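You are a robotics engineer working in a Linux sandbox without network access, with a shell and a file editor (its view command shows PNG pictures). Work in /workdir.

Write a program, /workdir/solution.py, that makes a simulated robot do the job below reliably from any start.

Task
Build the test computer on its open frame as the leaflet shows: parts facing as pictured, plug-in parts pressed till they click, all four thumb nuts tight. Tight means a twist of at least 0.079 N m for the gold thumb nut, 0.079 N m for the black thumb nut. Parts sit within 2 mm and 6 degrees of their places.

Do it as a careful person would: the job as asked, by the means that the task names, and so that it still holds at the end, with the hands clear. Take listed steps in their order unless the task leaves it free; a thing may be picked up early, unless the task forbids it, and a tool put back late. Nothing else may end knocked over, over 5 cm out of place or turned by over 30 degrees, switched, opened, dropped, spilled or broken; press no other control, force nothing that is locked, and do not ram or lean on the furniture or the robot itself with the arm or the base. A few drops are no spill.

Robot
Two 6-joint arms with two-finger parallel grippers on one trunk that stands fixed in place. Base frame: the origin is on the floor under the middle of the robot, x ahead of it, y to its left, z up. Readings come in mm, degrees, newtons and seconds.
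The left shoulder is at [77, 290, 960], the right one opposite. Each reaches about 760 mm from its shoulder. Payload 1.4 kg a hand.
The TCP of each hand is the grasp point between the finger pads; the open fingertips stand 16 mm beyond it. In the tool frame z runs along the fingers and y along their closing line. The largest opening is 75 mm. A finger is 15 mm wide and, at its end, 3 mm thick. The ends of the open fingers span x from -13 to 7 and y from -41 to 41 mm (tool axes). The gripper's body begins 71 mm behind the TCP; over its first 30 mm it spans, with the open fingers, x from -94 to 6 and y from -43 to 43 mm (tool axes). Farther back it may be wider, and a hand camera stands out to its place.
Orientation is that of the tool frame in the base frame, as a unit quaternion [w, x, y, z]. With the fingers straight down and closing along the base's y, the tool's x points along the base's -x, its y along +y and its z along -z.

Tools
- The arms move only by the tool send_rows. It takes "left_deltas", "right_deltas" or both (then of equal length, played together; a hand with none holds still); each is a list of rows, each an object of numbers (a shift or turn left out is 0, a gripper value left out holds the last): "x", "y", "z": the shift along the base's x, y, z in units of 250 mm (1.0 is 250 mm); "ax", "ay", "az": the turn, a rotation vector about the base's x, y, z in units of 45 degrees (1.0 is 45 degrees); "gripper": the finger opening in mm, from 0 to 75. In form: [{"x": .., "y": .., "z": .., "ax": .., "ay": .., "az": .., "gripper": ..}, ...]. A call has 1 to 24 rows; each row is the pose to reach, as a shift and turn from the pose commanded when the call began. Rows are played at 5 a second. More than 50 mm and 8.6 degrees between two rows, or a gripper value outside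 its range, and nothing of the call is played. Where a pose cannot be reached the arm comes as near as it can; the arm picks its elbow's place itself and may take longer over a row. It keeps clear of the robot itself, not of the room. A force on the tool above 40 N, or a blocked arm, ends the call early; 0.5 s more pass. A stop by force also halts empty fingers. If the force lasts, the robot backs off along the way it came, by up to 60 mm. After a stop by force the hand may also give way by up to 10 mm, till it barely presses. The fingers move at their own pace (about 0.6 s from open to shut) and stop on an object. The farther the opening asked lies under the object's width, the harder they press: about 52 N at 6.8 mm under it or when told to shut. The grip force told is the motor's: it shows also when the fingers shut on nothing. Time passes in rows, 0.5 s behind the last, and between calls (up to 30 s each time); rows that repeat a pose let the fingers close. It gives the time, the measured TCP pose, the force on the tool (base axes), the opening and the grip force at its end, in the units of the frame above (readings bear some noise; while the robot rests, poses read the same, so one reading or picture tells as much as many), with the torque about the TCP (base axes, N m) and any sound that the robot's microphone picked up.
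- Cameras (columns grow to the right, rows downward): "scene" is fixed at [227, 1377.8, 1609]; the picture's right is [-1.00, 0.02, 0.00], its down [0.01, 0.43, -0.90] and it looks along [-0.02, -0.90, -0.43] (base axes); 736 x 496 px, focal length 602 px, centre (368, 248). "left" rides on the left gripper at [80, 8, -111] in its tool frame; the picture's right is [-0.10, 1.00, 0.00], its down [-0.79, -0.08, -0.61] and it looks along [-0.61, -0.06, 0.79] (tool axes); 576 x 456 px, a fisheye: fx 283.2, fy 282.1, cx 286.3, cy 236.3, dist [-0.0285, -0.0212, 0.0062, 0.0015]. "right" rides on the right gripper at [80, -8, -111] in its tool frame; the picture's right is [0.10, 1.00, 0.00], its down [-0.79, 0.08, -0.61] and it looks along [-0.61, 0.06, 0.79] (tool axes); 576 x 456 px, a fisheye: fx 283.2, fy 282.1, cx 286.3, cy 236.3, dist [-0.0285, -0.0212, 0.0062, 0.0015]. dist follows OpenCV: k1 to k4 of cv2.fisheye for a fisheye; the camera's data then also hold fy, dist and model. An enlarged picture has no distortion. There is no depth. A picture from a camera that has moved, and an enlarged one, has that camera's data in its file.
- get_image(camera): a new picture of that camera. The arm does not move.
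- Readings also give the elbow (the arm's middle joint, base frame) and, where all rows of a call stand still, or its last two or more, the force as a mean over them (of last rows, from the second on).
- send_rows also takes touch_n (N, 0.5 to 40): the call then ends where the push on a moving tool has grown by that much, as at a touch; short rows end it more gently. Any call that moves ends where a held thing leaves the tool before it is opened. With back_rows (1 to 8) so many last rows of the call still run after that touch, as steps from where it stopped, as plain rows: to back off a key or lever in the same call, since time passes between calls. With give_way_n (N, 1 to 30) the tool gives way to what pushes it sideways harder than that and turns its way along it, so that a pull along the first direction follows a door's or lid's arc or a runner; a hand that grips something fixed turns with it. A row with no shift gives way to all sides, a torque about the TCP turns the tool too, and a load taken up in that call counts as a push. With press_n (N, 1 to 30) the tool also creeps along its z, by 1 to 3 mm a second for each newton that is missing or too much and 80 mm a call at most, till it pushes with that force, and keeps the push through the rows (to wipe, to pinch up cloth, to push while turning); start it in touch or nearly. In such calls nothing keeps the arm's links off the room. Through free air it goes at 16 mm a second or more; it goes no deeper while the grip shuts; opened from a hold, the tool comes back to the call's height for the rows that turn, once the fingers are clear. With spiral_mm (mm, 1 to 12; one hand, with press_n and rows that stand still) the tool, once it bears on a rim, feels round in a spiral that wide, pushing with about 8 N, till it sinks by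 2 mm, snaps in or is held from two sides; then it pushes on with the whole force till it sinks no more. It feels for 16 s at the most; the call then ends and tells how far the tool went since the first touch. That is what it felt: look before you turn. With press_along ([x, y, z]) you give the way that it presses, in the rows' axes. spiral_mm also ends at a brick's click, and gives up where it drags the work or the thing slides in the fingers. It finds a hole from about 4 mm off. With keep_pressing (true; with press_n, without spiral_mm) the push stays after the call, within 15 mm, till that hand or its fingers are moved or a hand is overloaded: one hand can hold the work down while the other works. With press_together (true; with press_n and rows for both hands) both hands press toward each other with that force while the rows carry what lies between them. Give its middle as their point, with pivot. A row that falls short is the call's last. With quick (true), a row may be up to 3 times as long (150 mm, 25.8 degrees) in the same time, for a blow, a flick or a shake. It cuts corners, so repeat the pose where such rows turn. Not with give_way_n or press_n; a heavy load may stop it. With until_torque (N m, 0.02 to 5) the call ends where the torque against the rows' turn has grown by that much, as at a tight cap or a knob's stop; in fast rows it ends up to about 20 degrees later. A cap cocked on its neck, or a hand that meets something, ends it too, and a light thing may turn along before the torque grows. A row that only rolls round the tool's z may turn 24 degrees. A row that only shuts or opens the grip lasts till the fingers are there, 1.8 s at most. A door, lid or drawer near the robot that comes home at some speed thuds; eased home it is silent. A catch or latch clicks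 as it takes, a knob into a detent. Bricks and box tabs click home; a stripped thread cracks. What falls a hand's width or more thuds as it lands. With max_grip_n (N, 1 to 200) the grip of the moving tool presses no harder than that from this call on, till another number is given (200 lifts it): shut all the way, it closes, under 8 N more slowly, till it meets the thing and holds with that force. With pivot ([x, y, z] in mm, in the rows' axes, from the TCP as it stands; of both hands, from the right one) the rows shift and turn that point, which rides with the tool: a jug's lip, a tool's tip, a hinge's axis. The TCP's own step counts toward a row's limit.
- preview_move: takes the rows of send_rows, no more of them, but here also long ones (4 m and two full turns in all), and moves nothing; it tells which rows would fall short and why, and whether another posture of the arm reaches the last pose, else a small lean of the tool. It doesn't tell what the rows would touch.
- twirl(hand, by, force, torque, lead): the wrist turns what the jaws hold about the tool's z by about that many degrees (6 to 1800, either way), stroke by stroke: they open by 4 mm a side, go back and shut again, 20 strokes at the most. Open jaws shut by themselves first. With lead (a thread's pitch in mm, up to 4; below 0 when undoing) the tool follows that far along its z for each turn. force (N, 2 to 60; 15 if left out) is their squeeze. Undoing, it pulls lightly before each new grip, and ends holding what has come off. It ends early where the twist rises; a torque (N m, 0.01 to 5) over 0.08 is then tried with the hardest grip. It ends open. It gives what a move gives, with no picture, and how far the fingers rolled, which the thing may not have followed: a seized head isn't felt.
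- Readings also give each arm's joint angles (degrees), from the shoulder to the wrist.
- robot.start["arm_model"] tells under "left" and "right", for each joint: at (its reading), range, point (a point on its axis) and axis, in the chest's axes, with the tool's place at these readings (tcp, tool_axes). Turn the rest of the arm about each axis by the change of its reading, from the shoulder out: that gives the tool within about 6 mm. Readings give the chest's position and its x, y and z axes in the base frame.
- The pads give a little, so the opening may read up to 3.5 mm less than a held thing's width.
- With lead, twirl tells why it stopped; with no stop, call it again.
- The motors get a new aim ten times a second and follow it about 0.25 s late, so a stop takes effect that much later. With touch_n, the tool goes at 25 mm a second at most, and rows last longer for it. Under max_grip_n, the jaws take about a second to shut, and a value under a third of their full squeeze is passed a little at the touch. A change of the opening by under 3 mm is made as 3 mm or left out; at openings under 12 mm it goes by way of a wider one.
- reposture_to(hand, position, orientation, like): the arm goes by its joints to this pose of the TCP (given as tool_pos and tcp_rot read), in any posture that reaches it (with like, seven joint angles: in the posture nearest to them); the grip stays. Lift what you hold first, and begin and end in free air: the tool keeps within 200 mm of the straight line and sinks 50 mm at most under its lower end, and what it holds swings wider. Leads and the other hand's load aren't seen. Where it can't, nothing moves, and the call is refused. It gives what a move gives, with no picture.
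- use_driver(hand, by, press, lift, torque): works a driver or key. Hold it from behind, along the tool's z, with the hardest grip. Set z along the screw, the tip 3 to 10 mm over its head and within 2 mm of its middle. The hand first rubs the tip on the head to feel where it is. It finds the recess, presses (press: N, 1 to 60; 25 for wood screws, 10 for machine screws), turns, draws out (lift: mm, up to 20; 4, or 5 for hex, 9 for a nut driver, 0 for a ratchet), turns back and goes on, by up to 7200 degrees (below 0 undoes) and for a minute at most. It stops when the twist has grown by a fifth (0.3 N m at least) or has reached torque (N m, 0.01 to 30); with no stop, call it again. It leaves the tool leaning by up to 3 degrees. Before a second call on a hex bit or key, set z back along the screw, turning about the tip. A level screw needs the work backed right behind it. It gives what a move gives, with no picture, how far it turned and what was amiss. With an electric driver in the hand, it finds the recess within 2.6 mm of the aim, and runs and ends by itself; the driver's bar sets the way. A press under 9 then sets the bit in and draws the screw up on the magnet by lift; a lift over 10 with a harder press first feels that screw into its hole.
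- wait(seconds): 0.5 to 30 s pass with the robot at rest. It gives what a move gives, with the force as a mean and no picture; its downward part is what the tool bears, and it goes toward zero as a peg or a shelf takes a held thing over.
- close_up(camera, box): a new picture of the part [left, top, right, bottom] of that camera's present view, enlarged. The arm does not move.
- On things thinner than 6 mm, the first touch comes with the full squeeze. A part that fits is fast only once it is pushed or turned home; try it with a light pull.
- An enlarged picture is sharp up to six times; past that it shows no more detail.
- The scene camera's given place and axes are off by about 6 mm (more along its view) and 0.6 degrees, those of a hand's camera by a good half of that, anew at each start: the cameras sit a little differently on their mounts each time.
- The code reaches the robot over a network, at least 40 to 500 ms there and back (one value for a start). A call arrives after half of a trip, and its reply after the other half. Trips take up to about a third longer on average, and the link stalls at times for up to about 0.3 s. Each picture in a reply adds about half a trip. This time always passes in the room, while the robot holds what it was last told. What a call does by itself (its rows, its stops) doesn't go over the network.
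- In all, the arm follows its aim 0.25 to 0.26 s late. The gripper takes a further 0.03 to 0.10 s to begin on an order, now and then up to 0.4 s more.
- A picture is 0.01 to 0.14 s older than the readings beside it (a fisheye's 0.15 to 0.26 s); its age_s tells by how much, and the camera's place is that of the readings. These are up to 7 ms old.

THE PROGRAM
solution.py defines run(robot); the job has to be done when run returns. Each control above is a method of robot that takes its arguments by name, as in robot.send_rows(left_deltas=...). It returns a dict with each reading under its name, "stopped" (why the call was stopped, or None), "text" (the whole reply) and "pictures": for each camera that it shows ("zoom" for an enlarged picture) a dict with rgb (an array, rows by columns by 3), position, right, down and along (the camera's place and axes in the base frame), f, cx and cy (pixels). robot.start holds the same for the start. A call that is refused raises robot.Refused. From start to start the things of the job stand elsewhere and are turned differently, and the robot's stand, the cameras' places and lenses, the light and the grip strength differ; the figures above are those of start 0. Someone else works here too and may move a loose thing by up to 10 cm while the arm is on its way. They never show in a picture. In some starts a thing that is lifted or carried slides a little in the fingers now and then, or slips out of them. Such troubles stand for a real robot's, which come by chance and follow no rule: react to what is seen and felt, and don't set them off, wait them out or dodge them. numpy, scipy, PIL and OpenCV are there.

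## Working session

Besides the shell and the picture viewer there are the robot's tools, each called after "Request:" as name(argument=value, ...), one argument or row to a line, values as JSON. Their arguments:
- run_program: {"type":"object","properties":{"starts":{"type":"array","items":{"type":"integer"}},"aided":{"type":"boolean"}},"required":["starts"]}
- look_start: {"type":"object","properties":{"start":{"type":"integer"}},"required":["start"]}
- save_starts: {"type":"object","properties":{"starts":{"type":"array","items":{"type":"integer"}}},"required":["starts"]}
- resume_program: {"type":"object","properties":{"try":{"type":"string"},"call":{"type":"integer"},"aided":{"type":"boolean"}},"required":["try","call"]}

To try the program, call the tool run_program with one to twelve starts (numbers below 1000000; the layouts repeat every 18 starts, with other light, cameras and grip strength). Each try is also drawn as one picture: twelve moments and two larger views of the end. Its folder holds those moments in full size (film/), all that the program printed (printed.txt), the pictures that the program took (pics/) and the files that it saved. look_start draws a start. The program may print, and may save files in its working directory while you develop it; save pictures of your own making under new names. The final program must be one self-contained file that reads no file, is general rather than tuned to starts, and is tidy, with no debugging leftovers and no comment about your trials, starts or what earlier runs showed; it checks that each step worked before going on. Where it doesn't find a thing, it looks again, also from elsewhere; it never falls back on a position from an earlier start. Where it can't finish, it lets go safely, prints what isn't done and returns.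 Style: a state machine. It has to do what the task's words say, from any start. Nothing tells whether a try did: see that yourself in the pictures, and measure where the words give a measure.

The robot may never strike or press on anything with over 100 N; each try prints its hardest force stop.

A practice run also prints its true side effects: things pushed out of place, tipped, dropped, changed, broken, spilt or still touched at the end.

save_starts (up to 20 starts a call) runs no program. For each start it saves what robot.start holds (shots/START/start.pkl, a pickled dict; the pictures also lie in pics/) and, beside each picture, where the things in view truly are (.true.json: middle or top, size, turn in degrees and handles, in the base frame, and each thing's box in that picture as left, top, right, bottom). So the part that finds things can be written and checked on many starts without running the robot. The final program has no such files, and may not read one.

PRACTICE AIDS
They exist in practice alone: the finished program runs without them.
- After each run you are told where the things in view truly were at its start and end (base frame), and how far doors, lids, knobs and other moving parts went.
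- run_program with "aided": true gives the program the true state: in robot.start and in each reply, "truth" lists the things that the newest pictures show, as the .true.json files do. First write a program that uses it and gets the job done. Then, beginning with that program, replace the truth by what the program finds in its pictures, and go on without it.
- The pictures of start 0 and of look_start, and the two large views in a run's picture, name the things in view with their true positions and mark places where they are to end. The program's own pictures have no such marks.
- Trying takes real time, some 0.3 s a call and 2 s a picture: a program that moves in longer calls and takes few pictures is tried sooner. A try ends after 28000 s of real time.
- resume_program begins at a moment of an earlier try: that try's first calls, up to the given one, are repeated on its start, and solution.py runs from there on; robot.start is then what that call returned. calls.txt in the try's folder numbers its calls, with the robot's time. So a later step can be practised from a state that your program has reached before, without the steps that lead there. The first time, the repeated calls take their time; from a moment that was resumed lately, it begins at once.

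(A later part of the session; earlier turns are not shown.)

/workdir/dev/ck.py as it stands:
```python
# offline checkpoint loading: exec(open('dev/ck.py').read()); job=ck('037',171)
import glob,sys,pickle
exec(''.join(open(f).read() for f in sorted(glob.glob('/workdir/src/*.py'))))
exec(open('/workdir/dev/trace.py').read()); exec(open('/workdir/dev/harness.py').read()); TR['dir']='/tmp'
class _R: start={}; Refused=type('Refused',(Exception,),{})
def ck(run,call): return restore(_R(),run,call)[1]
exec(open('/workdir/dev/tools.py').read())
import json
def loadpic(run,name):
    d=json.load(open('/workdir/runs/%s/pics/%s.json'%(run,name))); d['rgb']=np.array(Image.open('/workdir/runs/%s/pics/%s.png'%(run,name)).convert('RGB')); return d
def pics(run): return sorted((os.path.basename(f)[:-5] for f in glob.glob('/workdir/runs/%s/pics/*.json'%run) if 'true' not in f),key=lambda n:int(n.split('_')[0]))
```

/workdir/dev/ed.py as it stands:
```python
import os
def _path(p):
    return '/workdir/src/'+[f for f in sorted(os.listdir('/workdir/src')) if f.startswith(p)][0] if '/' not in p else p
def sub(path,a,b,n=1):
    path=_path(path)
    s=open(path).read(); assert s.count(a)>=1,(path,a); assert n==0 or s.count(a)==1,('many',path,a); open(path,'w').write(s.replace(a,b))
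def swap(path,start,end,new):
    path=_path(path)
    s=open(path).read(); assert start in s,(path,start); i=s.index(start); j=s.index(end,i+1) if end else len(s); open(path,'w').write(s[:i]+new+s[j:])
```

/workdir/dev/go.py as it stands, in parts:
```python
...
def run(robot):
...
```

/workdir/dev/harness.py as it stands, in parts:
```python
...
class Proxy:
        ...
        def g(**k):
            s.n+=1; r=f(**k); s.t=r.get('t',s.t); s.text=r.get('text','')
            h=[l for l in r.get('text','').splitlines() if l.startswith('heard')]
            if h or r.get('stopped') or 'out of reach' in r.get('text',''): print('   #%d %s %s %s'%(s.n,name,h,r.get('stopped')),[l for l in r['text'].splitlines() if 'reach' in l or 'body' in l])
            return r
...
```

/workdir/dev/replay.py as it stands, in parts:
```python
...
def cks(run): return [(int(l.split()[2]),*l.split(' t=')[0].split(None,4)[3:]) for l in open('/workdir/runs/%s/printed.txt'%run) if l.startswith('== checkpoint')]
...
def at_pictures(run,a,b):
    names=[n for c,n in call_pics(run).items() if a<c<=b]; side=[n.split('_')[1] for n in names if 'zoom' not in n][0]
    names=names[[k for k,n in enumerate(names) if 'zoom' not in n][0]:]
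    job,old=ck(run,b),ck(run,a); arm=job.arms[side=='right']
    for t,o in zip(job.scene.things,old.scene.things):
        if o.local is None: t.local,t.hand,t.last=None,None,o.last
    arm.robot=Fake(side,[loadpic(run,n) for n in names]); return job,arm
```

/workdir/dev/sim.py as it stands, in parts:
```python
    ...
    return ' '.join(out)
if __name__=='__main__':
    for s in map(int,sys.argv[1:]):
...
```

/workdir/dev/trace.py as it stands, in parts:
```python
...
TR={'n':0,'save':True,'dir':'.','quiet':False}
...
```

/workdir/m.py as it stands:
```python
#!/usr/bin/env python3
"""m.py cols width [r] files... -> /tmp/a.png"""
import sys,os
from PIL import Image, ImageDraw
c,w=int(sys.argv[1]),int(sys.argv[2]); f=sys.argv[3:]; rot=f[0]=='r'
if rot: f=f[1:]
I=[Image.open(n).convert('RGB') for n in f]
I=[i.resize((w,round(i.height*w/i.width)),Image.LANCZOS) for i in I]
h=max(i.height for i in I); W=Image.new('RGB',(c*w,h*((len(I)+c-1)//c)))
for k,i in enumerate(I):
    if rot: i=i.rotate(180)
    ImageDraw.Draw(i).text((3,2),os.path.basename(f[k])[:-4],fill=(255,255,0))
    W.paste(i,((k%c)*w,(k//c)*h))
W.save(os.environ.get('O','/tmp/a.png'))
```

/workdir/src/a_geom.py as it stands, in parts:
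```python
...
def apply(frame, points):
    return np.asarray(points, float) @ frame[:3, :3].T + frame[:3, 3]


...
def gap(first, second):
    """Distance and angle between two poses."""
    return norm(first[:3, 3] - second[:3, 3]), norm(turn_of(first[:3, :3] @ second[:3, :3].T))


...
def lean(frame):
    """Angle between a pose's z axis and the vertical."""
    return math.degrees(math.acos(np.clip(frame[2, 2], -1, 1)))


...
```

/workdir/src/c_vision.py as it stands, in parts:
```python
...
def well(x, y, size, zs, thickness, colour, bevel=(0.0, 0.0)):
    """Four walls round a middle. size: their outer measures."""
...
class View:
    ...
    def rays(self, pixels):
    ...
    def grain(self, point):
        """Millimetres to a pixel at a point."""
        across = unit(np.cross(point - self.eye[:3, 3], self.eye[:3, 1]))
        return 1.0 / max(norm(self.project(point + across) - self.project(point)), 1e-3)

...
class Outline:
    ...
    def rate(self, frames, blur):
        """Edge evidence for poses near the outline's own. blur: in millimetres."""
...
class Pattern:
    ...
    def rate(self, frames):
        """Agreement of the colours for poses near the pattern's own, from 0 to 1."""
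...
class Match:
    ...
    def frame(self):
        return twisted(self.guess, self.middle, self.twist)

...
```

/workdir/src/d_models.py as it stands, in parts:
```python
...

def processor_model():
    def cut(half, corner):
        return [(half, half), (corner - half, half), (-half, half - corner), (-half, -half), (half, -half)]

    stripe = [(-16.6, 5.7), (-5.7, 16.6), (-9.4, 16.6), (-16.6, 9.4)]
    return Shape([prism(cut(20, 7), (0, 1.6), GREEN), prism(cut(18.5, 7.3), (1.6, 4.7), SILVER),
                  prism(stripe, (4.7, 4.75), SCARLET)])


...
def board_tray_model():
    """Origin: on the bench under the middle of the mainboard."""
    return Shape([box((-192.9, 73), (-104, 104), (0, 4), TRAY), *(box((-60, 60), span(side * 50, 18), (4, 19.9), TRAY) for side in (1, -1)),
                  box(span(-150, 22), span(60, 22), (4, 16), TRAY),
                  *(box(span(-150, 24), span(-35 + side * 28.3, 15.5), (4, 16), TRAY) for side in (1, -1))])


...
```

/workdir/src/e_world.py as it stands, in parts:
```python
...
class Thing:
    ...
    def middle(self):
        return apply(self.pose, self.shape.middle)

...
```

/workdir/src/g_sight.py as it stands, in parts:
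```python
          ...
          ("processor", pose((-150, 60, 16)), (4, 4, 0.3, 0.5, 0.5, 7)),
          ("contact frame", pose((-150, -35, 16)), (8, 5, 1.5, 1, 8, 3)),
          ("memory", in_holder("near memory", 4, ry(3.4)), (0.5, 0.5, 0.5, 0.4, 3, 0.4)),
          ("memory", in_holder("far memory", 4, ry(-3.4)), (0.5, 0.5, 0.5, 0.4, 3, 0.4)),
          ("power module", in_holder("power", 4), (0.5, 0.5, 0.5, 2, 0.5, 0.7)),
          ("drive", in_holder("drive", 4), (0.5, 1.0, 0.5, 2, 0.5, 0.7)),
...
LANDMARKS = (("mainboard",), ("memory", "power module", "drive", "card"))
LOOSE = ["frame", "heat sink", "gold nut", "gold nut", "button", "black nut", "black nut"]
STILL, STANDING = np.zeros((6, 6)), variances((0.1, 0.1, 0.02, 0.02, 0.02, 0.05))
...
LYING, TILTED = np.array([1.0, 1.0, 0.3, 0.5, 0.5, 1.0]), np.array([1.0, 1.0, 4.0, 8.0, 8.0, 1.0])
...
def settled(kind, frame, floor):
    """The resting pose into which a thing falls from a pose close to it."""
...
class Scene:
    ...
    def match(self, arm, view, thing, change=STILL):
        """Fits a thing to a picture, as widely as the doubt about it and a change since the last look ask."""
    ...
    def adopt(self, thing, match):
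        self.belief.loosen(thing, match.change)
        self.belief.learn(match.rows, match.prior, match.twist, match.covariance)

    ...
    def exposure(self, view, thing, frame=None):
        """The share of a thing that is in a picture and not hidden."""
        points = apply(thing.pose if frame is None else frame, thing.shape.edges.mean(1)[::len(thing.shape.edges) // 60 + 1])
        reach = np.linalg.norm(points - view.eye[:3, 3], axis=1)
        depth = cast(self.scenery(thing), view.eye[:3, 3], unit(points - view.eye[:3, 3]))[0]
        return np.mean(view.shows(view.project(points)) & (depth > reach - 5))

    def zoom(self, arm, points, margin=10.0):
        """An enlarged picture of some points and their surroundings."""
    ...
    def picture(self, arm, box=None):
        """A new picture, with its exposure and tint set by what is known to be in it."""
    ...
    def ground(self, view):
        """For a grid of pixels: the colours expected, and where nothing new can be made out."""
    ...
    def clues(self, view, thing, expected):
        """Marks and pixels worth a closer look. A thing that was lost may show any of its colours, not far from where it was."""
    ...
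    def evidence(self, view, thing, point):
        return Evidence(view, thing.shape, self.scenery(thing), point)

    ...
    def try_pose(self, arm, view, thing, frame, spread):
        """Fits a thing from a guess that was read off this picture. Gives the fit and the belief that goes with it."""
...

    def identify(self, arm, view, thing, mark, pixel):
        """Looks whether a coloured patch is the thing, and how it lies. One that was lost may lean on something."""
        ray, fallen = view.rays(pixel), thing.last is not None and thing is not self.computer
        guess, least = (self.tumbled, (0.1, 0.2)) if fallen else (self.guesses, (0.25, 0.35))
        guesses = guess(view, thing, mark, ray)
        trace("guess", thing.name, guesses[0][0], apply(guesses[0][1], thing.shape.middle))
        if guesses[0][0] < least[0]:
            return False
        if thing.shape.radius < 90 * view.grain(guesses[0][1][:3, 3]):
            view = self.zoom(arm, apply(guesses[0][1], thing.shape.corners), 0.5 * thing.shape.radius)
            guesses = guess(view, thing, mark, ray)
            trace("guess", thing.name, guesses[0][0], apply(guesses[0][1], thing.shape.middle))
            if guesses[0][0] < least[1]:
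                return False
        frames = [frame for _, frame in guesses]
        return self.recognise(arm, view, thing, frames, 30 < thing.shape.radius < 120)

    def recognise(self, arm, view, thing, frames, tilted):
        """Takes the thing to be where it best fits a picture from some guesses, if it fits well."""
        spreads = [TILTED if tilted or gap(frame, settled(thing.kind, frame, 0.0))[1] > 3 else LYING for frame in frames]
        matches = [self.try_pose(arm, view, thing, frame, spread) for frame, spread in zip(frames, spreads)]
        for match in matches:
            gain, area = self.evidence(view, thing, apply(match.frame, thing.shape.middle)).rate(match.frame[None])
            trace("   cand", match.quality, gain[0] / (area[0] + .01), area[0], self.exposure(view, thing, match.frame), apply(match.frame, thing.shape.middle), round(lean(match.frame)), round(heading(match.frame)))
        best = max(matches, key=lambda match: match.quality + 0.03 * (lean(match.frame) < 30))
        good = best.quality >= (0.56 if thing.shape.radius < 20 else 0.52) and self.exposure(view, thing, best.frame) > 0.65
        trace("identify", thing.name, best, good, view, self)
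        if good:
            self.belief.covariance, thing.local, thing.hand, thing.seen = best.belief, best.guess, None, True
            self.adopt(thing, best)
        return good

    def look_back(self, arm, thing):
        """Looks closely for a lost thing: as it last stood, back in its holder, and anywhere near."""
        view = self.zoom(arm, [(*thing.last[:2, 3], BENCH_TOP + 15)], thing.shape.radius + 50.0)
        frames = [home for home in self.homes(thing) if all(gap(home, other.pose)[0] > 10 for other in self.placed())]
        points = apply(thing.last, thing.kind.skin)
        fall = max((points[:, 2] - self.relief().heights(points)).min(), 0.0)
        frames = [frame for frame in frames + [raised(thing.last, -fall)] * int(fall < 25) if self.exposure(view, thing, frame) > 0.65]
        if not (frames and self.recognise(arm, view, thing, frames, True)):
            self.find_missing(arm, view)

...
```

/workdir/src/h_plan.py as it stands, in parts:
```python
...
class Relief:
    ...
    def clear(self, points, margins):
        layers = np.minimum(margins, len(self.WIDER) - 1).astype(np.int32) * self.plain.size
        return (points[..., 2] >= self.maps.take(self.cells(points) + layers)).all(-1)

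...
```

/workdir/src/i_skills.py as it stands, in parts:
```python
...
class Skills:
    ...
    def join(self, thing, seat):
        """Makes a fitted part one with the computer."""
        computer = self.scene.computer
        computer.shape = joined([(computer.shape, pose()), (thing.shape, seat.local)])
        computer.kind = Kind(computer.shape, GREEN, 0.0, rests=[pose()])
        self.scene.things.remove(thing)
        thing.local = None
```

```bash
cd /workdir; cat > dev/t_find.py <<'EOF'
exec(open('/workdir/dev/replay.py').read())
import time,io,contextlib
def steps(run,lo,hi):
    c=cks(run); ns=sorted({x[0] for x in c})
    return [(run,n,ns[ns.index(n)+1]) for n in sorted({x[0] for x in c if x[1]=='search'}) if lo<=n<hi and n!=ns[-1]]
GR=[('050_start25',587,597,'power module'),('050_start28',234,237,'mainboard'),('050_start28',273,277,'gold nut'),('050_start28',409,465,'processor'),('050_start28',478,484,'processor'),
('050_start28',553,563,'contact frame'),('050_start28',575,590,'contact frame'),('050_start28',639,677,'heat sink'),('050_start28',692,728,'heat sink'),('050_start28',856,861,'black nut'),
('050_start28',889,893,'power module'),('050_start28',979,1001,'memory'),('050_start28',1077,1083,'cooler'),('050_start28',1164,1168,'fan'),('050_start28',1246,1253,'button'),('050_start28',1306,1319,'drive'),
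('050_start28',1493,1504,'card'),('049_start23',328,345,'processor'),('049_start23',816,824,'power module'),('045_start22',579,589,'fan'),('050_start25',604,625,'power module'),('050_start25',784,794,'power module')]
CASES=[(*s,g[3]) for g in GR for s in steps(*g[:3])]
LOG=[]; _tr=trace
def trace(what,*a):
    if what=='guess': LOG.append('g%.2f'%a[1])
    elif what=='   cand': LOG.append('[q%.2f e%.2f a%.2f x%.1f L%d]'%(a[0],a[1],a[2],a[3],a[5]))
    elif what=='identify':
        TR['quiet']=True; _tr(what,*a); LOG.append('#%d %s'%(TR['n'],'OK' if a[2] else 'no'))
def case(k,run,a,b,name):
    job,arm=at_pictures(run,a,b); S=job.scene; TR['n']=k*10
    for t in S.things:
        if t.local is None and t.name==name:
            view=S.picture(arm); t0=time.time(); ex=S.ground(view); LOG.clear()
            for mark,px in S.clues(view,t,ex):
                LOG.append('|')
                if S.identify(arm,view,t,mark,px): break
            print(k,run[:3],a,name,' '.join(LOG),'->',None if t.local is None else (t.middle.round().tolist(),round(lean(t.pose))),'%.1fs'%(time.time()-t0),flush=True)
if __name__=='__main__':
    ks=range(int(sys.argv[2]),len(CASES),2) if sys.argv[1]=='all' else map(int,sys.argv[1:])
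    for k in ks:
        try: case(k,*CASES[k])
        except Exception as e: print(k,CASES[k],'ERR',repr(e)[:100])
EOF
export OMP_NUM_THREADS=1; (python3 dev/t_find.py all 0 > /tmp/f0.txt 2>&1 &  python3 dev/t_find.py all 1 > /tmp/f1.txt 2>&1; wait); cat /tmp/f0.txt /tmp/f1.txt | sort -n | cut -c1-330
```

```text
0 050 587 power module | g1.23 g1.48 [q0.76 e1.41 a0.84 x1.0 L167] [q0.58 e1.22 a0.84 x1.0 L160] #1 OK -> ([464.0, 118.0, 766.0], 167) 2.0s
1 050 596 power module | g-0.00 | g0.03 | g-0.02 | g0.02 | g0.77 g0.19 -> None 2.3s
2 050 234 mainboard | g1.25 [q0.74 e0.72 a1.50 x1.0 L11] [q0.74 e0.72 a1.50 x1.0 L11] [q0.55 e0.36 a1.81 x1.0 L167] [q0.51 e0.25 a1.66 x0.9 L161] #21 OK -> ([474.0, 258.0, 782.0], 11) 3.9s
3 050 273 gold nut | g1.34 g1.54 [q0.41 e1.10 a1.10 x1.0 L108] [q0.61 e1.63 a0.90 x1.0 L1] [q0.42 e1.27 a1.09 x1.0 L36] [q0.42 e1.20 a1.09 x1.0 L81] #31 OK -> ([353.0, 414.0, 752.0], 1) 1.6s
4 050 409 processor | g0.00 | g0.02 -> None 1.1s
5 050 417 processor | g1.36 g0.21 [q0.26 e0.24 a0.96 x1.0 L79] [q0.24 e0.18 a0.72 x1.0 L85] [q0.21 e0.15 a0.91 x1.0 L81] [q0.18 e0.14 a0.90 x1.0 L81] #51 no | g0.66 g0.31 [q0.40 e0.26 a0.24 x1.0 L83] [q0.32 e0.11 a0.86 x1.0 L74] [q0.32 e0.27 a0.75 x1.0 L69] [q0.33 e0.25 a0.79 x1.0 L65] #52 no -> None 6.1s
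6 050 423 processor | g0.22 g0.10 -> None 1.2s
7 050 428 processor | g0.76 g1.18 [q0.31 e0.77 a1.15 x0.7 L29] [q0.34 e0.94 a1.05 x0.5 L39] [q0.30 e1.00 a1.02 x0.8 L47] [q0.30 e0.90 a1.04 x0.8 L44] #71 no -> None 2.6s
8 050 432 processor | g0.01 | g0.12 g0.10 -> None 1.7s
9 050 436 processor  -> None 0.1s
10 050 439 processor | g0.02 -> None 0.8s
11 050 445 processor | g0.19 g0.10 | g0.00 | g0.00 | g-0.03 -> None 2.4s
12 050 453 processor | g-0.05 | g0.00 -> None 1.1s
13 050 458 processor | g0.73 g0.22 [q0.22 e0.17 a0.83 x1.0 L84] [q0.23 e0.15 a0.95 x1.0 L77] [q0.22 e0.20 a0.80 x1.0 L83] [q0.24 e0.01 a1.14 x1.0 L48] #131 no | g0.52 g0.69 [q0.17 e0.28 a1.62 x1.0 L58] [q0.14 e0.37 a1.62 x1.0 L50] [q0.10 e0.32 a1.59 x1.0 L56] [q0.13 e0.35 a1.66 x1.0 L42] #132 no | g0.01 -> None 6.1s
14 050 478 processor | g0.04 | g0.81 g1.10 [q0.56 e0.58 a1.73 x1.0 L171] [q0.53 e0.57 a1.75 x1.0 L170] [q0.58 e0.55 a1.74 x1.0 L170] [q0.54 e0.58 a1.71 x1.0 L172] #141 OK -> ([418.0, 334.0, 750.0], 170) 3.0s
15 050 553 contact frame  -> None 0.1s
16 050 558 contact frame | g2.61 g2.64 [q0.71 e1.72 a1.42 x1.0 L6] [q0.71 e1.71 a1.30 x1.0 L174] [q0.65 e1.73 a1.42 x1.0 L175] [q0.35 e0.93 a1.42 x1.0 L130] #161 OK -> ([386.0, 312.0, 759.0], 6) 2.9s
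17 050 575 contact frame  -> None 0.1s
18 050 579 contact frame  -> None 0.1s
19 050 583 contact frame  -> None 0.1s
20 050 586 contact frame | g3.06 g3.03 [q0.75 e1.88 a1.47 x1.0 L33] [q0.74 e1.86 a1.44 x1.0 L147] [q0.46 e1.49 a1.43 x1.0 L159] [q0.46 e1.45 a1.44 x1.0 L164] #201 OK -> ([396.0, 287.0, 766.0], 33) 2.2s
21 050 639 heat sink  -> None 0.1s
22 050 642 heat sink  -> None 0.0s
23 050 645 heat sink | g2.23 g2.21 [q0.43 e1.48 a1.32 x1.0 L25] [q0.48 e1.52 a1.21 x1.0 L158] [q0.45 e1.32 a1.23 x1.0 L68] [q0.44 e1.62 a1.07 x1.0 L86] #231 no | g-0.11 | g-0.09 | g-0.04 -> None 2.8s
24 050 650 heat sink | g-0.20 -> None 0.7s
25 050 655 heat sink  -> None 0.1s
26 050 658 heat sink | g0.01 -> None 0.7s
27 050 663 heat sink | g-0.05 | g-0.05 -> None 1.0s
28 050 666 heat sink | g-0.12 | g-0.03 -> None 1.2s
29 050 669 heat sink | g-0.06 | g-0.06 -> None 0.9s
30 050 672 heat sink | g2.32 g2.38 [q0.49 e1.62 a1.17 x1.0 L61] [q0.45 e1.57 a0.98 x1.0 L146] [q0.61 e1.57 a1.25 x1.0 L79] [q0.42 e1.33 a1.18 x1.0 L80] #301 OK -> ([380.0, 514.0, 753.0], 79) 2.7s
31 050 692 heat sink | g2.10 g1.67 [q0.27 e1.22 a0.68 x1.0 L91] [q0.32 e1.32 a1.00 x1.0 L91] [q0.34 e1.38 a0.82 x1.0 L75] [q0.25 e1.02 a1.21 x1.0 L75] #311 no | g-0.25 | g-0.13 -> None 3.3s
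32 050 700 heat sink | g-0.22 -> None 0.8s
33 050 704 heat sink | g1.81 g1.91 [q0.41 e1.57 a0.75 x1.0 L72] [q0.32 e1.51 a1.00 x1.0 L95] [q0.36 e1.58 a0.82 x1.0 L99] [q0.36 e1.55 a0.91 x1.0 L83] #331 no -> None 2.7s
34 050 708 heat sink | g-0.27 | g-0.25 | g-0.31 -> None 1.2s
35 050 712 heat sink | g-0.05 | g-0.07 -> None 1.1s
36 050 715 heat sink | g0.00 | g0.00 -> None 0.9s
37 050 719 heat sink | g1.93 g2.16 [q0.33 e1.70 a0.71 x1.0 L47] [q0.32 e1.50 a1.13 x1.0 L101] [q0.39 e1.68 a1.02 x1.0 L93] [q0.35 e1.53 a1.19 x1.0 L92] #371 no -> None 3.2s
38 050 723 heat sink | g2.15 g2.17 [q0.38 e1.23 a1.01 x1.0 L79] [q0.48 e1.46 a1.11 x1.0 L89] [q0.28 e1.02 a1.16 x1.0 L35] [q0.45 e1.53 a0.87 x1.0 L65] #381 no -> None 2.3s
39 050 856 black nut | g0.55 g1.15 [q0.71 e0.81 a1.10 x1.0 L36] [q0.68 e0.79 a1.09 x1.0 L96] [q0.72 e0.88 a1.08 x1.0 L87] [q0.69 e0.95 a1.11 x0.9 L136] #391 OK -> ([481.0, 412.0, 750.0], 87) 1.5s
40 050 889 power module  -> None 0.1s
41 050 979 memory  -> None 0.0s
41 050 979 memory  -> None 0.0s
42 050 982 memory  -> None 0.1s
42 050 982 memory  -> None 0.1s
43 050 987 memory  -> None 0.0s
43 050 987 memory  -> None 0.0s
44 050 990 memory | g1.36 g1.60 [q0.60 e0.81 a1.39 x1.0 L72] [q0.59 e1.03 a1.42 x0.8 L74] [q0.49 e0.96 a1.20 x0.9 L113] #442 OK -> ([369.0, -23.0, 800.0], 72) 2.2s
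44 050 990 memory | g2.66 g2.73 [q0.65 e1.53 a1.65 x1.0 L89] [q0.56 e1.32 a1.68 x1.0 L119] [q0.56 e1.28 a1.57 x0.7 L111] [q0.44 e1.11 a0.81 x0.9 L108] #441 OK -> ([411.0, -7.0, 759.0], 89) 4.2s
45 050 1077 cooler | g0.01 | g0.18 g0.20 [q0.45 e0.36 a0.31 x0.3 L56] [q0.30 e0.13 a0.15 x0.3 L13] [q0.32 e-0.07 a0.35 x0.4 L13] [q0.46 e0.16 a0.28 x0.3 L133] #451 no | g0.62 g0.61 [q0.29 e0.35 a1.24 x1.0 L89] [q0.18 e0.15 a1.35 x1.0 L63] [q0.30 e0.34 a1.23 x1.0 L88] [q0.15 e0.24 a1.25 x1.0 L73] #452 no -> None 6.3s
46 050 1164 fan | g0.81 g0.80 [q0.20 e0.04 a1.41 x1.0 L127] [q0.20 e0.10 a1.46 x1.0 L122] [q0.21 e0.25 a1.37 x1.0 L57] [q0.20 e0.23 a1.39 x1.0 L38] #461 no -> None 2.0s
47 050 1246 button | g-0.45 | g0.03 | g0.20 g0.00 | g-0.24 | g0.29 g0.22 [q0.31 e0.08 a0.76 x0.8 L130] [q0.28 e0.13 a0.69 x0.3 L134] [q0.27 e0.22 a0.52 x0.9 L130] [q0.26 e0.04 a0.67 x0.8 L89] #471 no -> None 3.6s
48 050 1306 drive  -> None 0.1s
49 050 1309 drive  -> None 0.0s
50 050 1314 drive | g0.79 g0.88 [q0.67 e0.93 a0.89 x1.0 L85] [q0.34 e0.86 a0.85 x1.0 L77] [q0.33 e0.81 a0.61 x0.9 L107] [q0.42 e0.70 a0.97 x1.0 L90] #501 OK -> ([598.0, -153.0, 751.0], 85) 2.4s
51 050 1493 card | g2.82 g2.90 [q0.55 e1.47 a1.49 x1.0 L85] [q0.64 e1.67 a1.46 x1.0 L91] [q0.41 e1.07 a1.57 x1.0 L85] [q0.46 e1.40 a1.50 x1.0 L90] #511 OK -> ([361.0, -51.0, 764.0], 91) 2.6s
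52 049 328 processor | g2.28 g2.28 [q0.62 e1.55 a1.37 x1.0 L157] [q0.58 e1.54 a1.37 x1.0 L158] [q0.56 e1.59 a1.39 x1.0 L158] [q0.34 e0.81 a1.68 x1.0 L178] #521 OK -> ([443.0, 428.0, 751.0], 157) 1.7s
53 049 334 processor | g3.09 g3.10 [q0.66 e1.71 a1.71 x1.0 L157] [q0.55 e1.65 a1.67 x1.0 L162] [q0.53 e1.57 a1.78 x1.0 L177] [q0.60 e1.74 a1.71 x1.0 L156] #531 OK -> ([443.0, 427.0, 750.0], 157) 2.0s
54 049 340 processor | g2.43 g2.54 [q0.63 e1.54 a1.41 x0.9 L159] [q0.67 e1.70 a1.39 x1.0 L157] [q0.42 e1.61 a1.32 x0.8 L115] [q0.60 e1.64 a1.38 x0.9 L163] #541 OK -> ([443.0, 428.0, 752.0], 157) 1.7s
55 049 816 power module | g2.03 g1.97 [q0.70 e1.18 a1.46 x1.0 L84] [q0.56 e1.14 a1.40 x1.0 L80] [q0.69 e1.29 a1.46 x1.0 L90] [q0.49 e1.42 a1.17 x1.0 L88] #551 OK -> ([515.0, -248.0, 753.0], 84) 2.0s
56 045 579 fan | g0.25 g0.40 [q0.72 e0.20 a1.40 x0.9 L90] [q0.72 e0.30 a1.39 x0.9 L94] [q0.72 e0.25 a1.42 x0.9 L86] [q0.72 e0.28 a1.38 x0.9 L90] #561 OK -> ([457.0, -503.0, 758.0], 90) 1.9s
57 045 583 fan | g-0.44 | g0.26 g0.34 [q0.66 e0.20 a1.34 x0.9 L90] [q0.66 e0.16 a1.30 x0.9 L90] [q0.65 e0.18 a1.31 x0.9 L86] #571 OK -> ([455.0, -502.0, 758.0], 90) 2.9s
58 050 604 power module | g0.03 | g0.00 | g-0.08 | g-0.08 | g0.08 -> None 1.6s
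59 050 611 power module | g0.02 | g0.00 | g0.23 g0.23 [q0.11 e0.11 a1.37 x1.0 L101] [q0.06 e0.16 a1.30 x1.0 L102] [q0.11 e0.16 a1.16 x1.0 L108] [q0.12 e0.12 a1.05 x1.0 L112] #591 no | g0.31 g0.37 [q0.19 e0.27 a1.25 x1.0 L99] [q0.16 e0.23 a1.21 x1.0 L96] [q0.19 e0.04 a1.44 x1.0 L96] #592 no -> None 4.2s
60 050 619 power module | g0.00 | g0.00 | g0.00 -> None 1.0s
61 050 784 power module | g0.18 g0.17 | g0.21 g0.22 [q0.38 e0.08 a0.63 x1.0 L125] [q0.20 e-0.05 a1.11 x1.0 L142] [q0.25 e-0.01 a1.04 x1.0 L110] #611 no | g0.59 g0.47 [q0.41 e0.18 a1.31 x0.9 L152] [q0.41 e0.16 a1.22 x1.0 L164] [q0.39 e0.15 a0.93 x1.0 L154] [q0.41 e0.20 a0.74 x1.0 L135] #612 no | g0.57 g0.62 [q0.42 e0.29 a1.14 x0.
```

```bash
cd /workdir; ./m.py 4 380 /tmp/m451.jpg /tmp/m452.jpg /tmp/m461.jpg /tmp/m471.jpg /tmp/m071.jpg /tmp/m311.jpg /tmp/m231.jpg /tmp/m561.jpg; for c in 458 889 1077 1164 1246; do awk "/checkpoint $c /,/^choose/" runs/050_start28/printed.txt | cut -c1-150; done; tail -3 /tmp/f0.txt | cut -c1-700;  tail -2 /tmp/f1.txt | cut -c1-700
```

```text
== checkpoint 458 search processor t=1042 real=952
118 iden processor     BAD q0.30 s0.18 c0.49 n122 su2.6 tw[-6.1  1.1  1.6 -3.1 -0.4 -4.7] @[448.6 235.3 781.6]
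119 iden processor     BAD q0.19 s0.07 c0.55 n628 su0.4 tw[-0.3 -0.4 -0.   1.5 -2.1  0.7] @[280.7 348.7 742.4]
120 iden processor     ok  q0.64 s0.55 c0.74 n719 su1.8 tw[-0.3  3.3 -3.8  4.1  3.  11. ] @[442.5 319.3 743.7]
choose processor pick left 5.78 53.4 [ 0.01 -0.05 -1.  ] [442.46 319.1  744.52]
== checkpoint 889 search power module t=2027 real=1899
187 meas button        ok  q0.72 s0.83 c0.63 n246 su0.9 tw[ 0.9  1.5 -1.5 -0.3 -0.1 -1.3] @[402.3 548.2 746.1]
== checkpoint 893 search power module t=2034 real=1905
188 iden power module  ok  q0.66 s0.57 c0.76 n644 su1.2 tw[ 0.   1.5 -3.5 -1.3 -2.6 -5.9] @[ 397.7 -219.4  756.7]
choose power module pick right 23.98 59.4 [ 0.04 -0.21 -0.98] [ 397.68 -219.27  757.41]
== checkpoint 1077 search cooler t=2493 real=2368
217 iden cooler        BAD q0.36 s0.29 c0.44 n340 su2.7 tw[  0.2  -7.9  -3.9  11.4 -10.5  -6.2] @[ 496.4 -113.2  764.5]
218 iden cooler        BAD q0.45 s0.34 c0.60 n234 su3.9 tw[  0.3 -13.5   1.5 -22.6   3.8   5.4] @[ 398.2 -114.7  804.2]
== checkpoint 1083 search cooler t=2503 real=2408
== checkpoint 1087 search cooler t=2534 real=2417
219 iden cooler        BAD q0.57 s0.66 c0.50 n117 su2.9 tw[  6.9   7.8  -4.    9.2 -11.6 -15. ] @[ 430.9 -194.   917.7]
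220 iden cooler        BAD q0.38 s0.36 c0.40 n351 su1.3 tw[-3.  -6.4  1.3  4.4 -1.7  0.8] @[ 477.9 -186.2  879.2]
== checkpoint 1093 search cooler t=2541 real=2445
221 meas button        ok  q0.73 s0.81 c0.65 n299 su0.6 tw[-0.8  1.4 -1.8 -0.   0.2  0. ] @[402.3 548.3 745.7]
222 meas black nut     ok  q0.72 s0.80 c0.65 n185 su1.0 tw[-1.3  0.6  1.   1.  -0.5  0.3] @[418.2 408.9 745. ]
223 iden cooler        ok  q0.52 s0.44 c0.62 n287 su1.2 tw[ 0.  -5.2 -0.9  0.   8.1 -3.6] @[401.9 -26.2 780.2]
choose cooler pick right 16.89 50.4 [ 0.    0.12 -0.99] [401.97 -26.24 780.28]
== checkpoint 1164 search fan t=2731 real=2628
== checkpoint 1168 search fan t=2739 real=2637
236 iden fan           BAD q0.36 s0.25 c0.52 n682 su1.6 tw[-1.1 -1.5  1.8  8.  -9.4 -3.2] @[527.5 -60.3 792.8]
== checkpoint 1174 search fan t=2751 real=2653
237 meas memory*       ok  q0.45 s0.50 c0.41 n331 su3.6 tw[-16.9   2.2  -0.2   0.1   0.4   9.6] @[410.   -2.4 755.4]
238 iden fan           BAD q0.57 s0.54 c0.59 n255 su4.6 tw[  7.8 -20.5  -0.1   5.9 -17.5 -16.2] @[512.6 -71.  787.6]
== checkpoint 1179 search fan t=2765 real=2666
239 iden fan           ok  q0.74 s0.76 c0.72 n505 su0.7 tw[ 1.3  2.1 -1.5 -3.6  0.8  2.6] @[510.8 -66.8 789.1]
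choose fan pick left 6.75 38.4 [ 0.28 -0.25 -0.93] [510.93 -66.77 789.26]
== checkpoint 1246 search button t=2922 real=2804
250 iden button        BAD q0.27 s0.15 c0.48 n504 su1.2 tw[-0.1  1.   1.3 -2.8  2.   3.8] @[489.2  98.2 761.5]
251 iden button        BAD q0.27 s0.19 c0.39 n153 su0.4 tw[-0.3 -0.  -0.5 -1.3 -1.3  1.6] @[444.7  82.4 759.9]
== checkpoint 1253 search button t=2930 real=2824
252 iden button        ok  q0.70 s0.80 c0.60 n351 su1.2 tw[-0.5 -0.3  0.6  0.3 -0.  10.5] @[350.2 539.  740.6]
choose button pick left 3.68 29.4 [-0.  0. -1.] [350.11 539.01 740.01]
56 045 579 fan | g0.25 g0.40 [q0.72 e0.20 a1.40 x0.9 L90] [q0.72 e0.30 a1.39 x0.9 L94] [q0.72 e0.25 a1.42 x0.9 L86] [q0.72 e0.28 a1.38 x0.9 L90] #561 OK -> ([457.0, -503.0, 758.0], 90) 1.9s
58 050 604 power module | g0.03 | g0.00 | g-0.08 | g-0.08 | g0.08 -> None 1.6s
60 050 619 power module | g0.00 | g0.00 | g0.00 -> None 1.0s
59 050 611 power module | g0.02 | g0.00 | g0.23 g0.23 [q0.11 e0.11 a1.37 x1.0 L101] [q0.06 e0.16 a1.30 x1.0 L102] [q0.11 e0.16 a1.16 x1.0 L108] [q0.12 e0.12 a1.05 x1.0 L112] #591 no | g0.31 g0.37 [q0.19 e0.27 a1.25 x1.0 L99] [q0.16 e0.23 a1.21 x1.0 L96] [q0.19 e0.04 a1.44 x1.0 L96] #592 no -> None 4.2s
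61 050 784 power module | g0.18 g0.17 | g0.21 g0.22 [q0.38 e0.08 a0.63 x1.0 L125] [q0.20 e-0.05 a1.11 x1.0 L142] [q0.25 e-0.01 a1.04 x1.0 L110] #611 no | g0.59 g0.47 [q0.41 e0.18 a1.31 x0.9 L152] [q0.41 e0.16 a1.22 x1.0 L164] [q0.39 e0.15 a0.93 x1.0 L154] [q0.41 e0.20 a0.74 x1.0 L135] #612 no | g0.57 g0.62 [q0.42 e0.29 a1.14 x0.9 L152] [q0.34 e0.13 a1.30 x1.0 L66] [q0.38 e0.17 a1.44 x1.0 L55] [q0.39 e0.10 a1.46 x1.0 L136] #613 no | g0.07 -> None 7.7s
```

View /tmp/a.png

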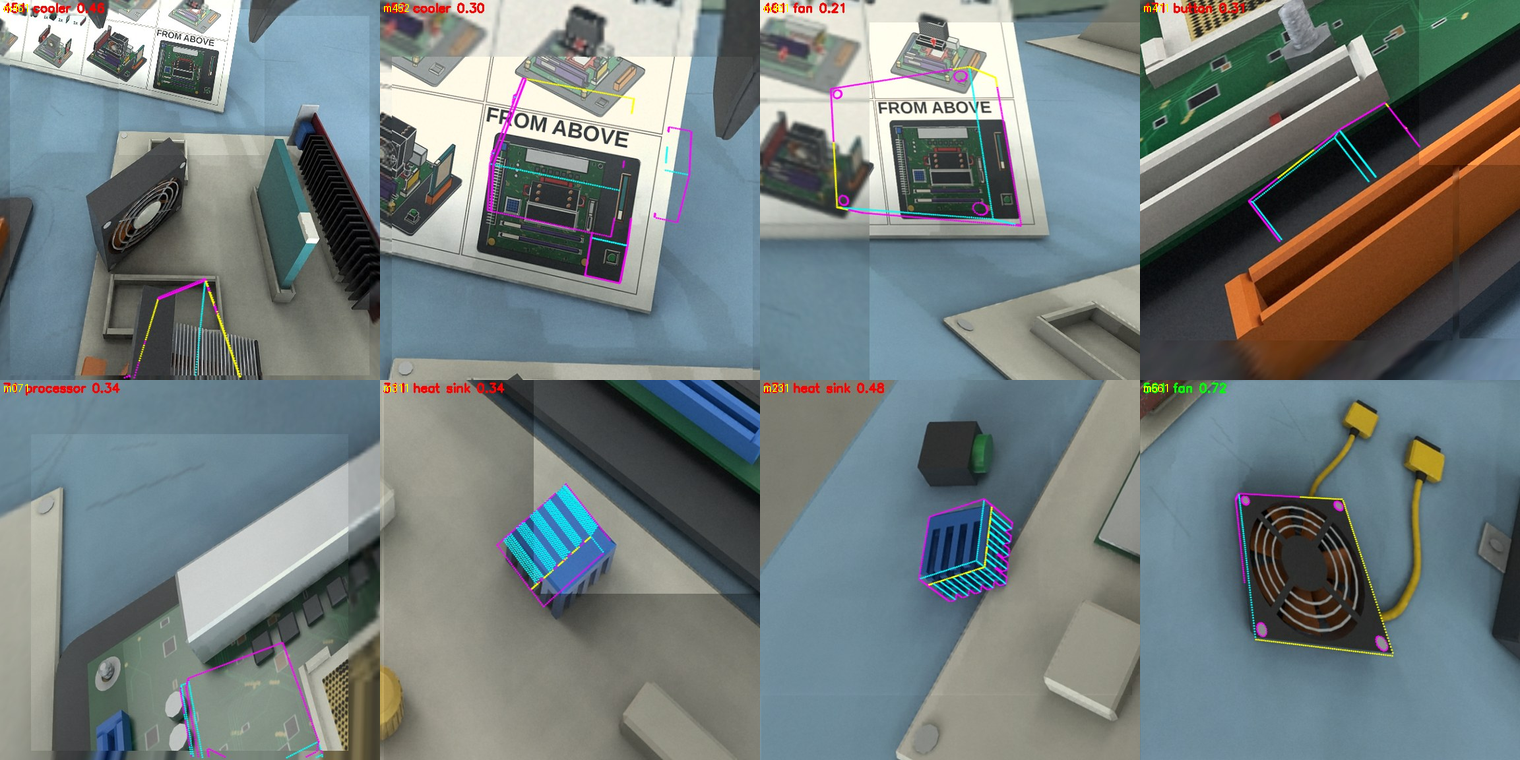

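```bash
cd /workdir; cat > /tmp/e2.py <<'EOF'
exec(open('/workdir/dev/ed.py').read())
G='/workdir/src/g_sight.py'
swap(G,"    def identify(self","    def look_back(self",'''    def identify(self, arm, view, thing, mark, pixel):
        """Looks whether a coloured patch is the thing, and how it lies. One that was lost may lean on something."""
        ray, fallen = view.rays(pixel), thing.last is not None and thing is not self.computer
        guess, least = (self.tumbled, (0.15, 0.25)) if fallen else (self.guesses, (0.25, 0.35))
        guesses = guess(view, thing, mark, ray)
        trace("guess", thing.name, guesses[0][0], apply(guesses[0][1], thing.shape.middle))
        if guesses[0][0] < least[0]:
            return False
        if thing.shape.radius < 90 * view.grain(guesses[0][1][:3, 3]):
            view = self.zoom(arm, apply(guesses[0][1], thing.shape.corners), 0.5 * thing.shape.radius)
            guesses = guess(view, thing, mark, ray)
            trace("guess", thing.name, guesses[0][0], apply(guesses[0][1], thing.shape.middle))
            if guesses[0][0] < least[1]:
                return False
        if fallen and guesses[0][0] > 0.7:
            guesses += self.guesses(view, thing, mark, ray)
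        return self.recognise(arm, view, thing, [frame for _, frame in guesses], 30 < thing.shape.radius < 120)

    def recognise(self, arm, view, thing, frames, tilted):
        """Takes the thing to be where it best fits a picture from some guesses, if it fits well."""
        spreads = [TILTED if tilted or gap(frame, settled(thing.kind, frame, 0.0))[1] > 3 else LYING for frame in frames]
        matches = [self.try_pose(arm, view, thing, frame, spread) for frame, spread in zip(frames, spreads)]
        best = max(matches, key=lambda match: match.quality + 0.03 * (lean(match.frame) < 30))
        least = 0.56 if thing.shape.radius < 20 else 0.52
        if thing.last is not None:
            gain, area = np.ravel(self.evidence(view, thing, apply(best.frame, thing.shape.middle)).rate(best.frame[None]))
            least += np.interp(gain / (area + 0.05), (0.0, 0.2, 0.5, 1.2), (0.2, 0.06, 0.0, -0.05))
            trace("   cand", [(round(m.quality, 2), round(lean(m.frame))) for m in matches], gain / (area + 0.05), area, least)
        good = best.quality >= least and self.exposure(view, thing, best.frame) > 0.65
        trace("identify", thing.name, best, good, view, self)
        if good:
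            self.belief.covariance, thing.local, thing.hand, thing.seen = best.belief, best.guess, None, True
            self.adopt(thing, best)
        return good

''')
sub('/workdir/dev/t_find.py',"LOG.append('[q%.2f e%.2f a%.2f x%.1f L%d]'%(a[0],a[1],a[2],a[3],a[5]))","LOG.append('[%s e%.2f a%.2f >%.2f]'%(' '.join('%.2f/%d'%x for x in sorted(a[0])[::-1][:5]),*a[1:]))")
EOF
python3 /tmp/e2.py; export OMP_NUM_THREADS=1; (python3 dev/t_find.py 0 2 3 14 23 30 31 33 37 38 39 > /tmp/f0.txt 2>&1 &  python3 dev/t_find.py 7 13 16 44 50 51 52 55 56 61 > /tmp/f1.txt 2>&1; wait); cat /tmp/f0.txt /tmp/f1.txt | sort -n | cut -c1-330
```

```text
0 050 587 power module | g1.23 g1.48 [0.76/167 0.58/160 0.37/92 0.34/94 0.23/6 e1.35 a0.84 >0.47] #1 OK -> ([464.0, 118.0, 766.0], 167) 4.1s
2 050 234 mainboard | g1.25 [0.74/11 0.74/11 0.57/1 0.56/170 0.56/0 e0.70 a1.50 >0.51] #21 OK -> ([474.0, 258.0, 782.0], 11) 4.0s
3 050 273 gold nut | g1.34 g1.54 [0.61/1 0.59/0 0.42/180 0.42/81 0.42/36 e1.56 a0.90 >0.51] #31 OK -> ([353.0, 414.0, 752.0], 1) 1.9s
7 050 428 processor | g0.76 g1.18 [0.34/39 0.31/29 0.30/47 0.30/44 0.19/0 e0.90 a1.05 >0.49] #71 no -> None 3.1s
13 050 458 processor | g0.73 g0.22 | g0.52 g0.69 [0.17/58 0.14/50 0.13/42 0.10/56 e0.28 a1.62 >0.56] #131 no | g0.01 -> None 2.6s
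14 050 478 processor | g0.04 | g0.81 g1.10 [0.58/170 0.56/171 0.54/172 0.53/180 0.53/170 e0.54 a1.74 >0.52] #141 OK -> ([418.0, 334.0, 750.0], 170) 2.7s
16 050 558 contact frame | g2.61 g2.64 [0.71/174 0.71/174 0.71/6 0.71/6 0.65/175 e1.68 a1.42 >0.47] #161 OK -> ([386.0, 312.0, 759.0], 6) 3.5s
23 050 645 heat sink | g2.23 g2.21 [0.48/158 0.46/90 0.45/180 0.45/90 0.45/68 e1.48 a1.21 >0.51] #231 no | g-0.11 | g-0.09 | g-0.04 -> None 3.5s
30 050 672 heat sink | g2.32 g2.38 [0.61/79 0.53/90 0.49/180 0.49/61 0.46/90 e1.52 a1.25 >0.51] #301 OK -> ([380.0, 514.0, 753.0], 79) 2.9s
31 050 692 heat sink | g2.10 g1.67 [0.49/180 0.48/180 0.34/75 0.32/91 0.32/90 e1.33 a1.06 >0.51] #311 no | g-0.25 | g-0.13 -> None 3.6s
33 050 704 heat sink | g1.81 g1.91 [0.55/180 0.54/180 0.41/72 0.40/90 0.38/90 e1.66 a0.90 >0.51] #331 OK -> ([416.0, 320.0, 753.0], 180) 3.1s
37 050 719 heat sink | g1.93 g2.16 [0.64/180 0.64/180 0.40/90 0.40/90 0.39/93 e1.59 a1.07 >0.51] #371 OK -> ([417.0, 321.0, 753.0], 180) 3.3s
38 050 723 heat sink | g2.15 g2.17 [0.60/180 0.59/180 0.48/89 0.45/65 0.44/90 e1.73 a0.95 >0.51] #381 OK -> ([420.0, 325.0, 753.0], 180) 3.3s
39 050 856 black nut | g0.55 g1.15 [0.72/87 0.71/90 0.71/36 0.69/136 0.68/96 e0.85 a1.08 >0.54] #391 OK -> ([481.0, 412.0, 750.0], 87) 1.8s
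44 050 990 memory | g2.51 g2.64 [0.71/95 0.71/92 0.66/114 0.60/102 0.52/123 e1.55 a1.69 >0.47] #442 OK -> ([414.0, -8.0, 752.0], 92) 4.6s
44 050 990 memory | g2.66 g2.73 [0.71/85 0.69/94 0.65/89 0.60/85 0.56/119 e1.15 a1.65 >0.47] #441 OK -> ([376.0, -55.0, 751.0], 85) 5.5s
50 050 1314 drive | g0.79 g0.88 [0.68/85 0.68/85 0.67/85 0.43/92 0.42/90 e0.86 a0.90 >0.49] #501 OK -> ([599.0, -155.0, 749.0], 85) 3.0s
51 050 1493 card | g2.82 g2.90 [0.64/91 0.63/89 0.63/89 0.55/85 0.48/91 e1.63 a1.46 >0.47] #511 OK -> ([361.0, -51.0, 764.0], 91) 4.8s
52 049 328 processor | g2.28 g2.28 [0.62/157 0.58/158 0.56/158 0.43/180 0.42/180 e1.50 a1.37 >0.47] #521 OK -> ([443.0, 428.0, 751.0], 157) 2.5s
55 049 816 power module | g2.03 g1.97 [0.70/84 0.69/90 0.69/90 0.69/90 0.69/90 e1.15 a1.46 >0.47] #551 OK -> ([515.0, -248.0, 753.0], 84) 3.8s
56 045 579 fan | g0.25 g0.40 [0.72/94 0.72/90 0.72/90 0.72/86 e0.28 a1.38 >0.56] #561 OK -> ([457.0, -503.0, 758.0], 90) 1.6s
61 050 784 power module | g0.18 g0.17 | g0.21 g0.22 | g0.59 g0.47 [0.41/164 0.41/152 0.41/135 0.39/154 e0.19 a0.74 >0.59] #611 no | g0.57 g0.62 [0.42/152 0.39/136 0.38/55 0.34/66 e0.28 a1.14 >0.56] #612 no | g0.07 -> None 5.6s
```

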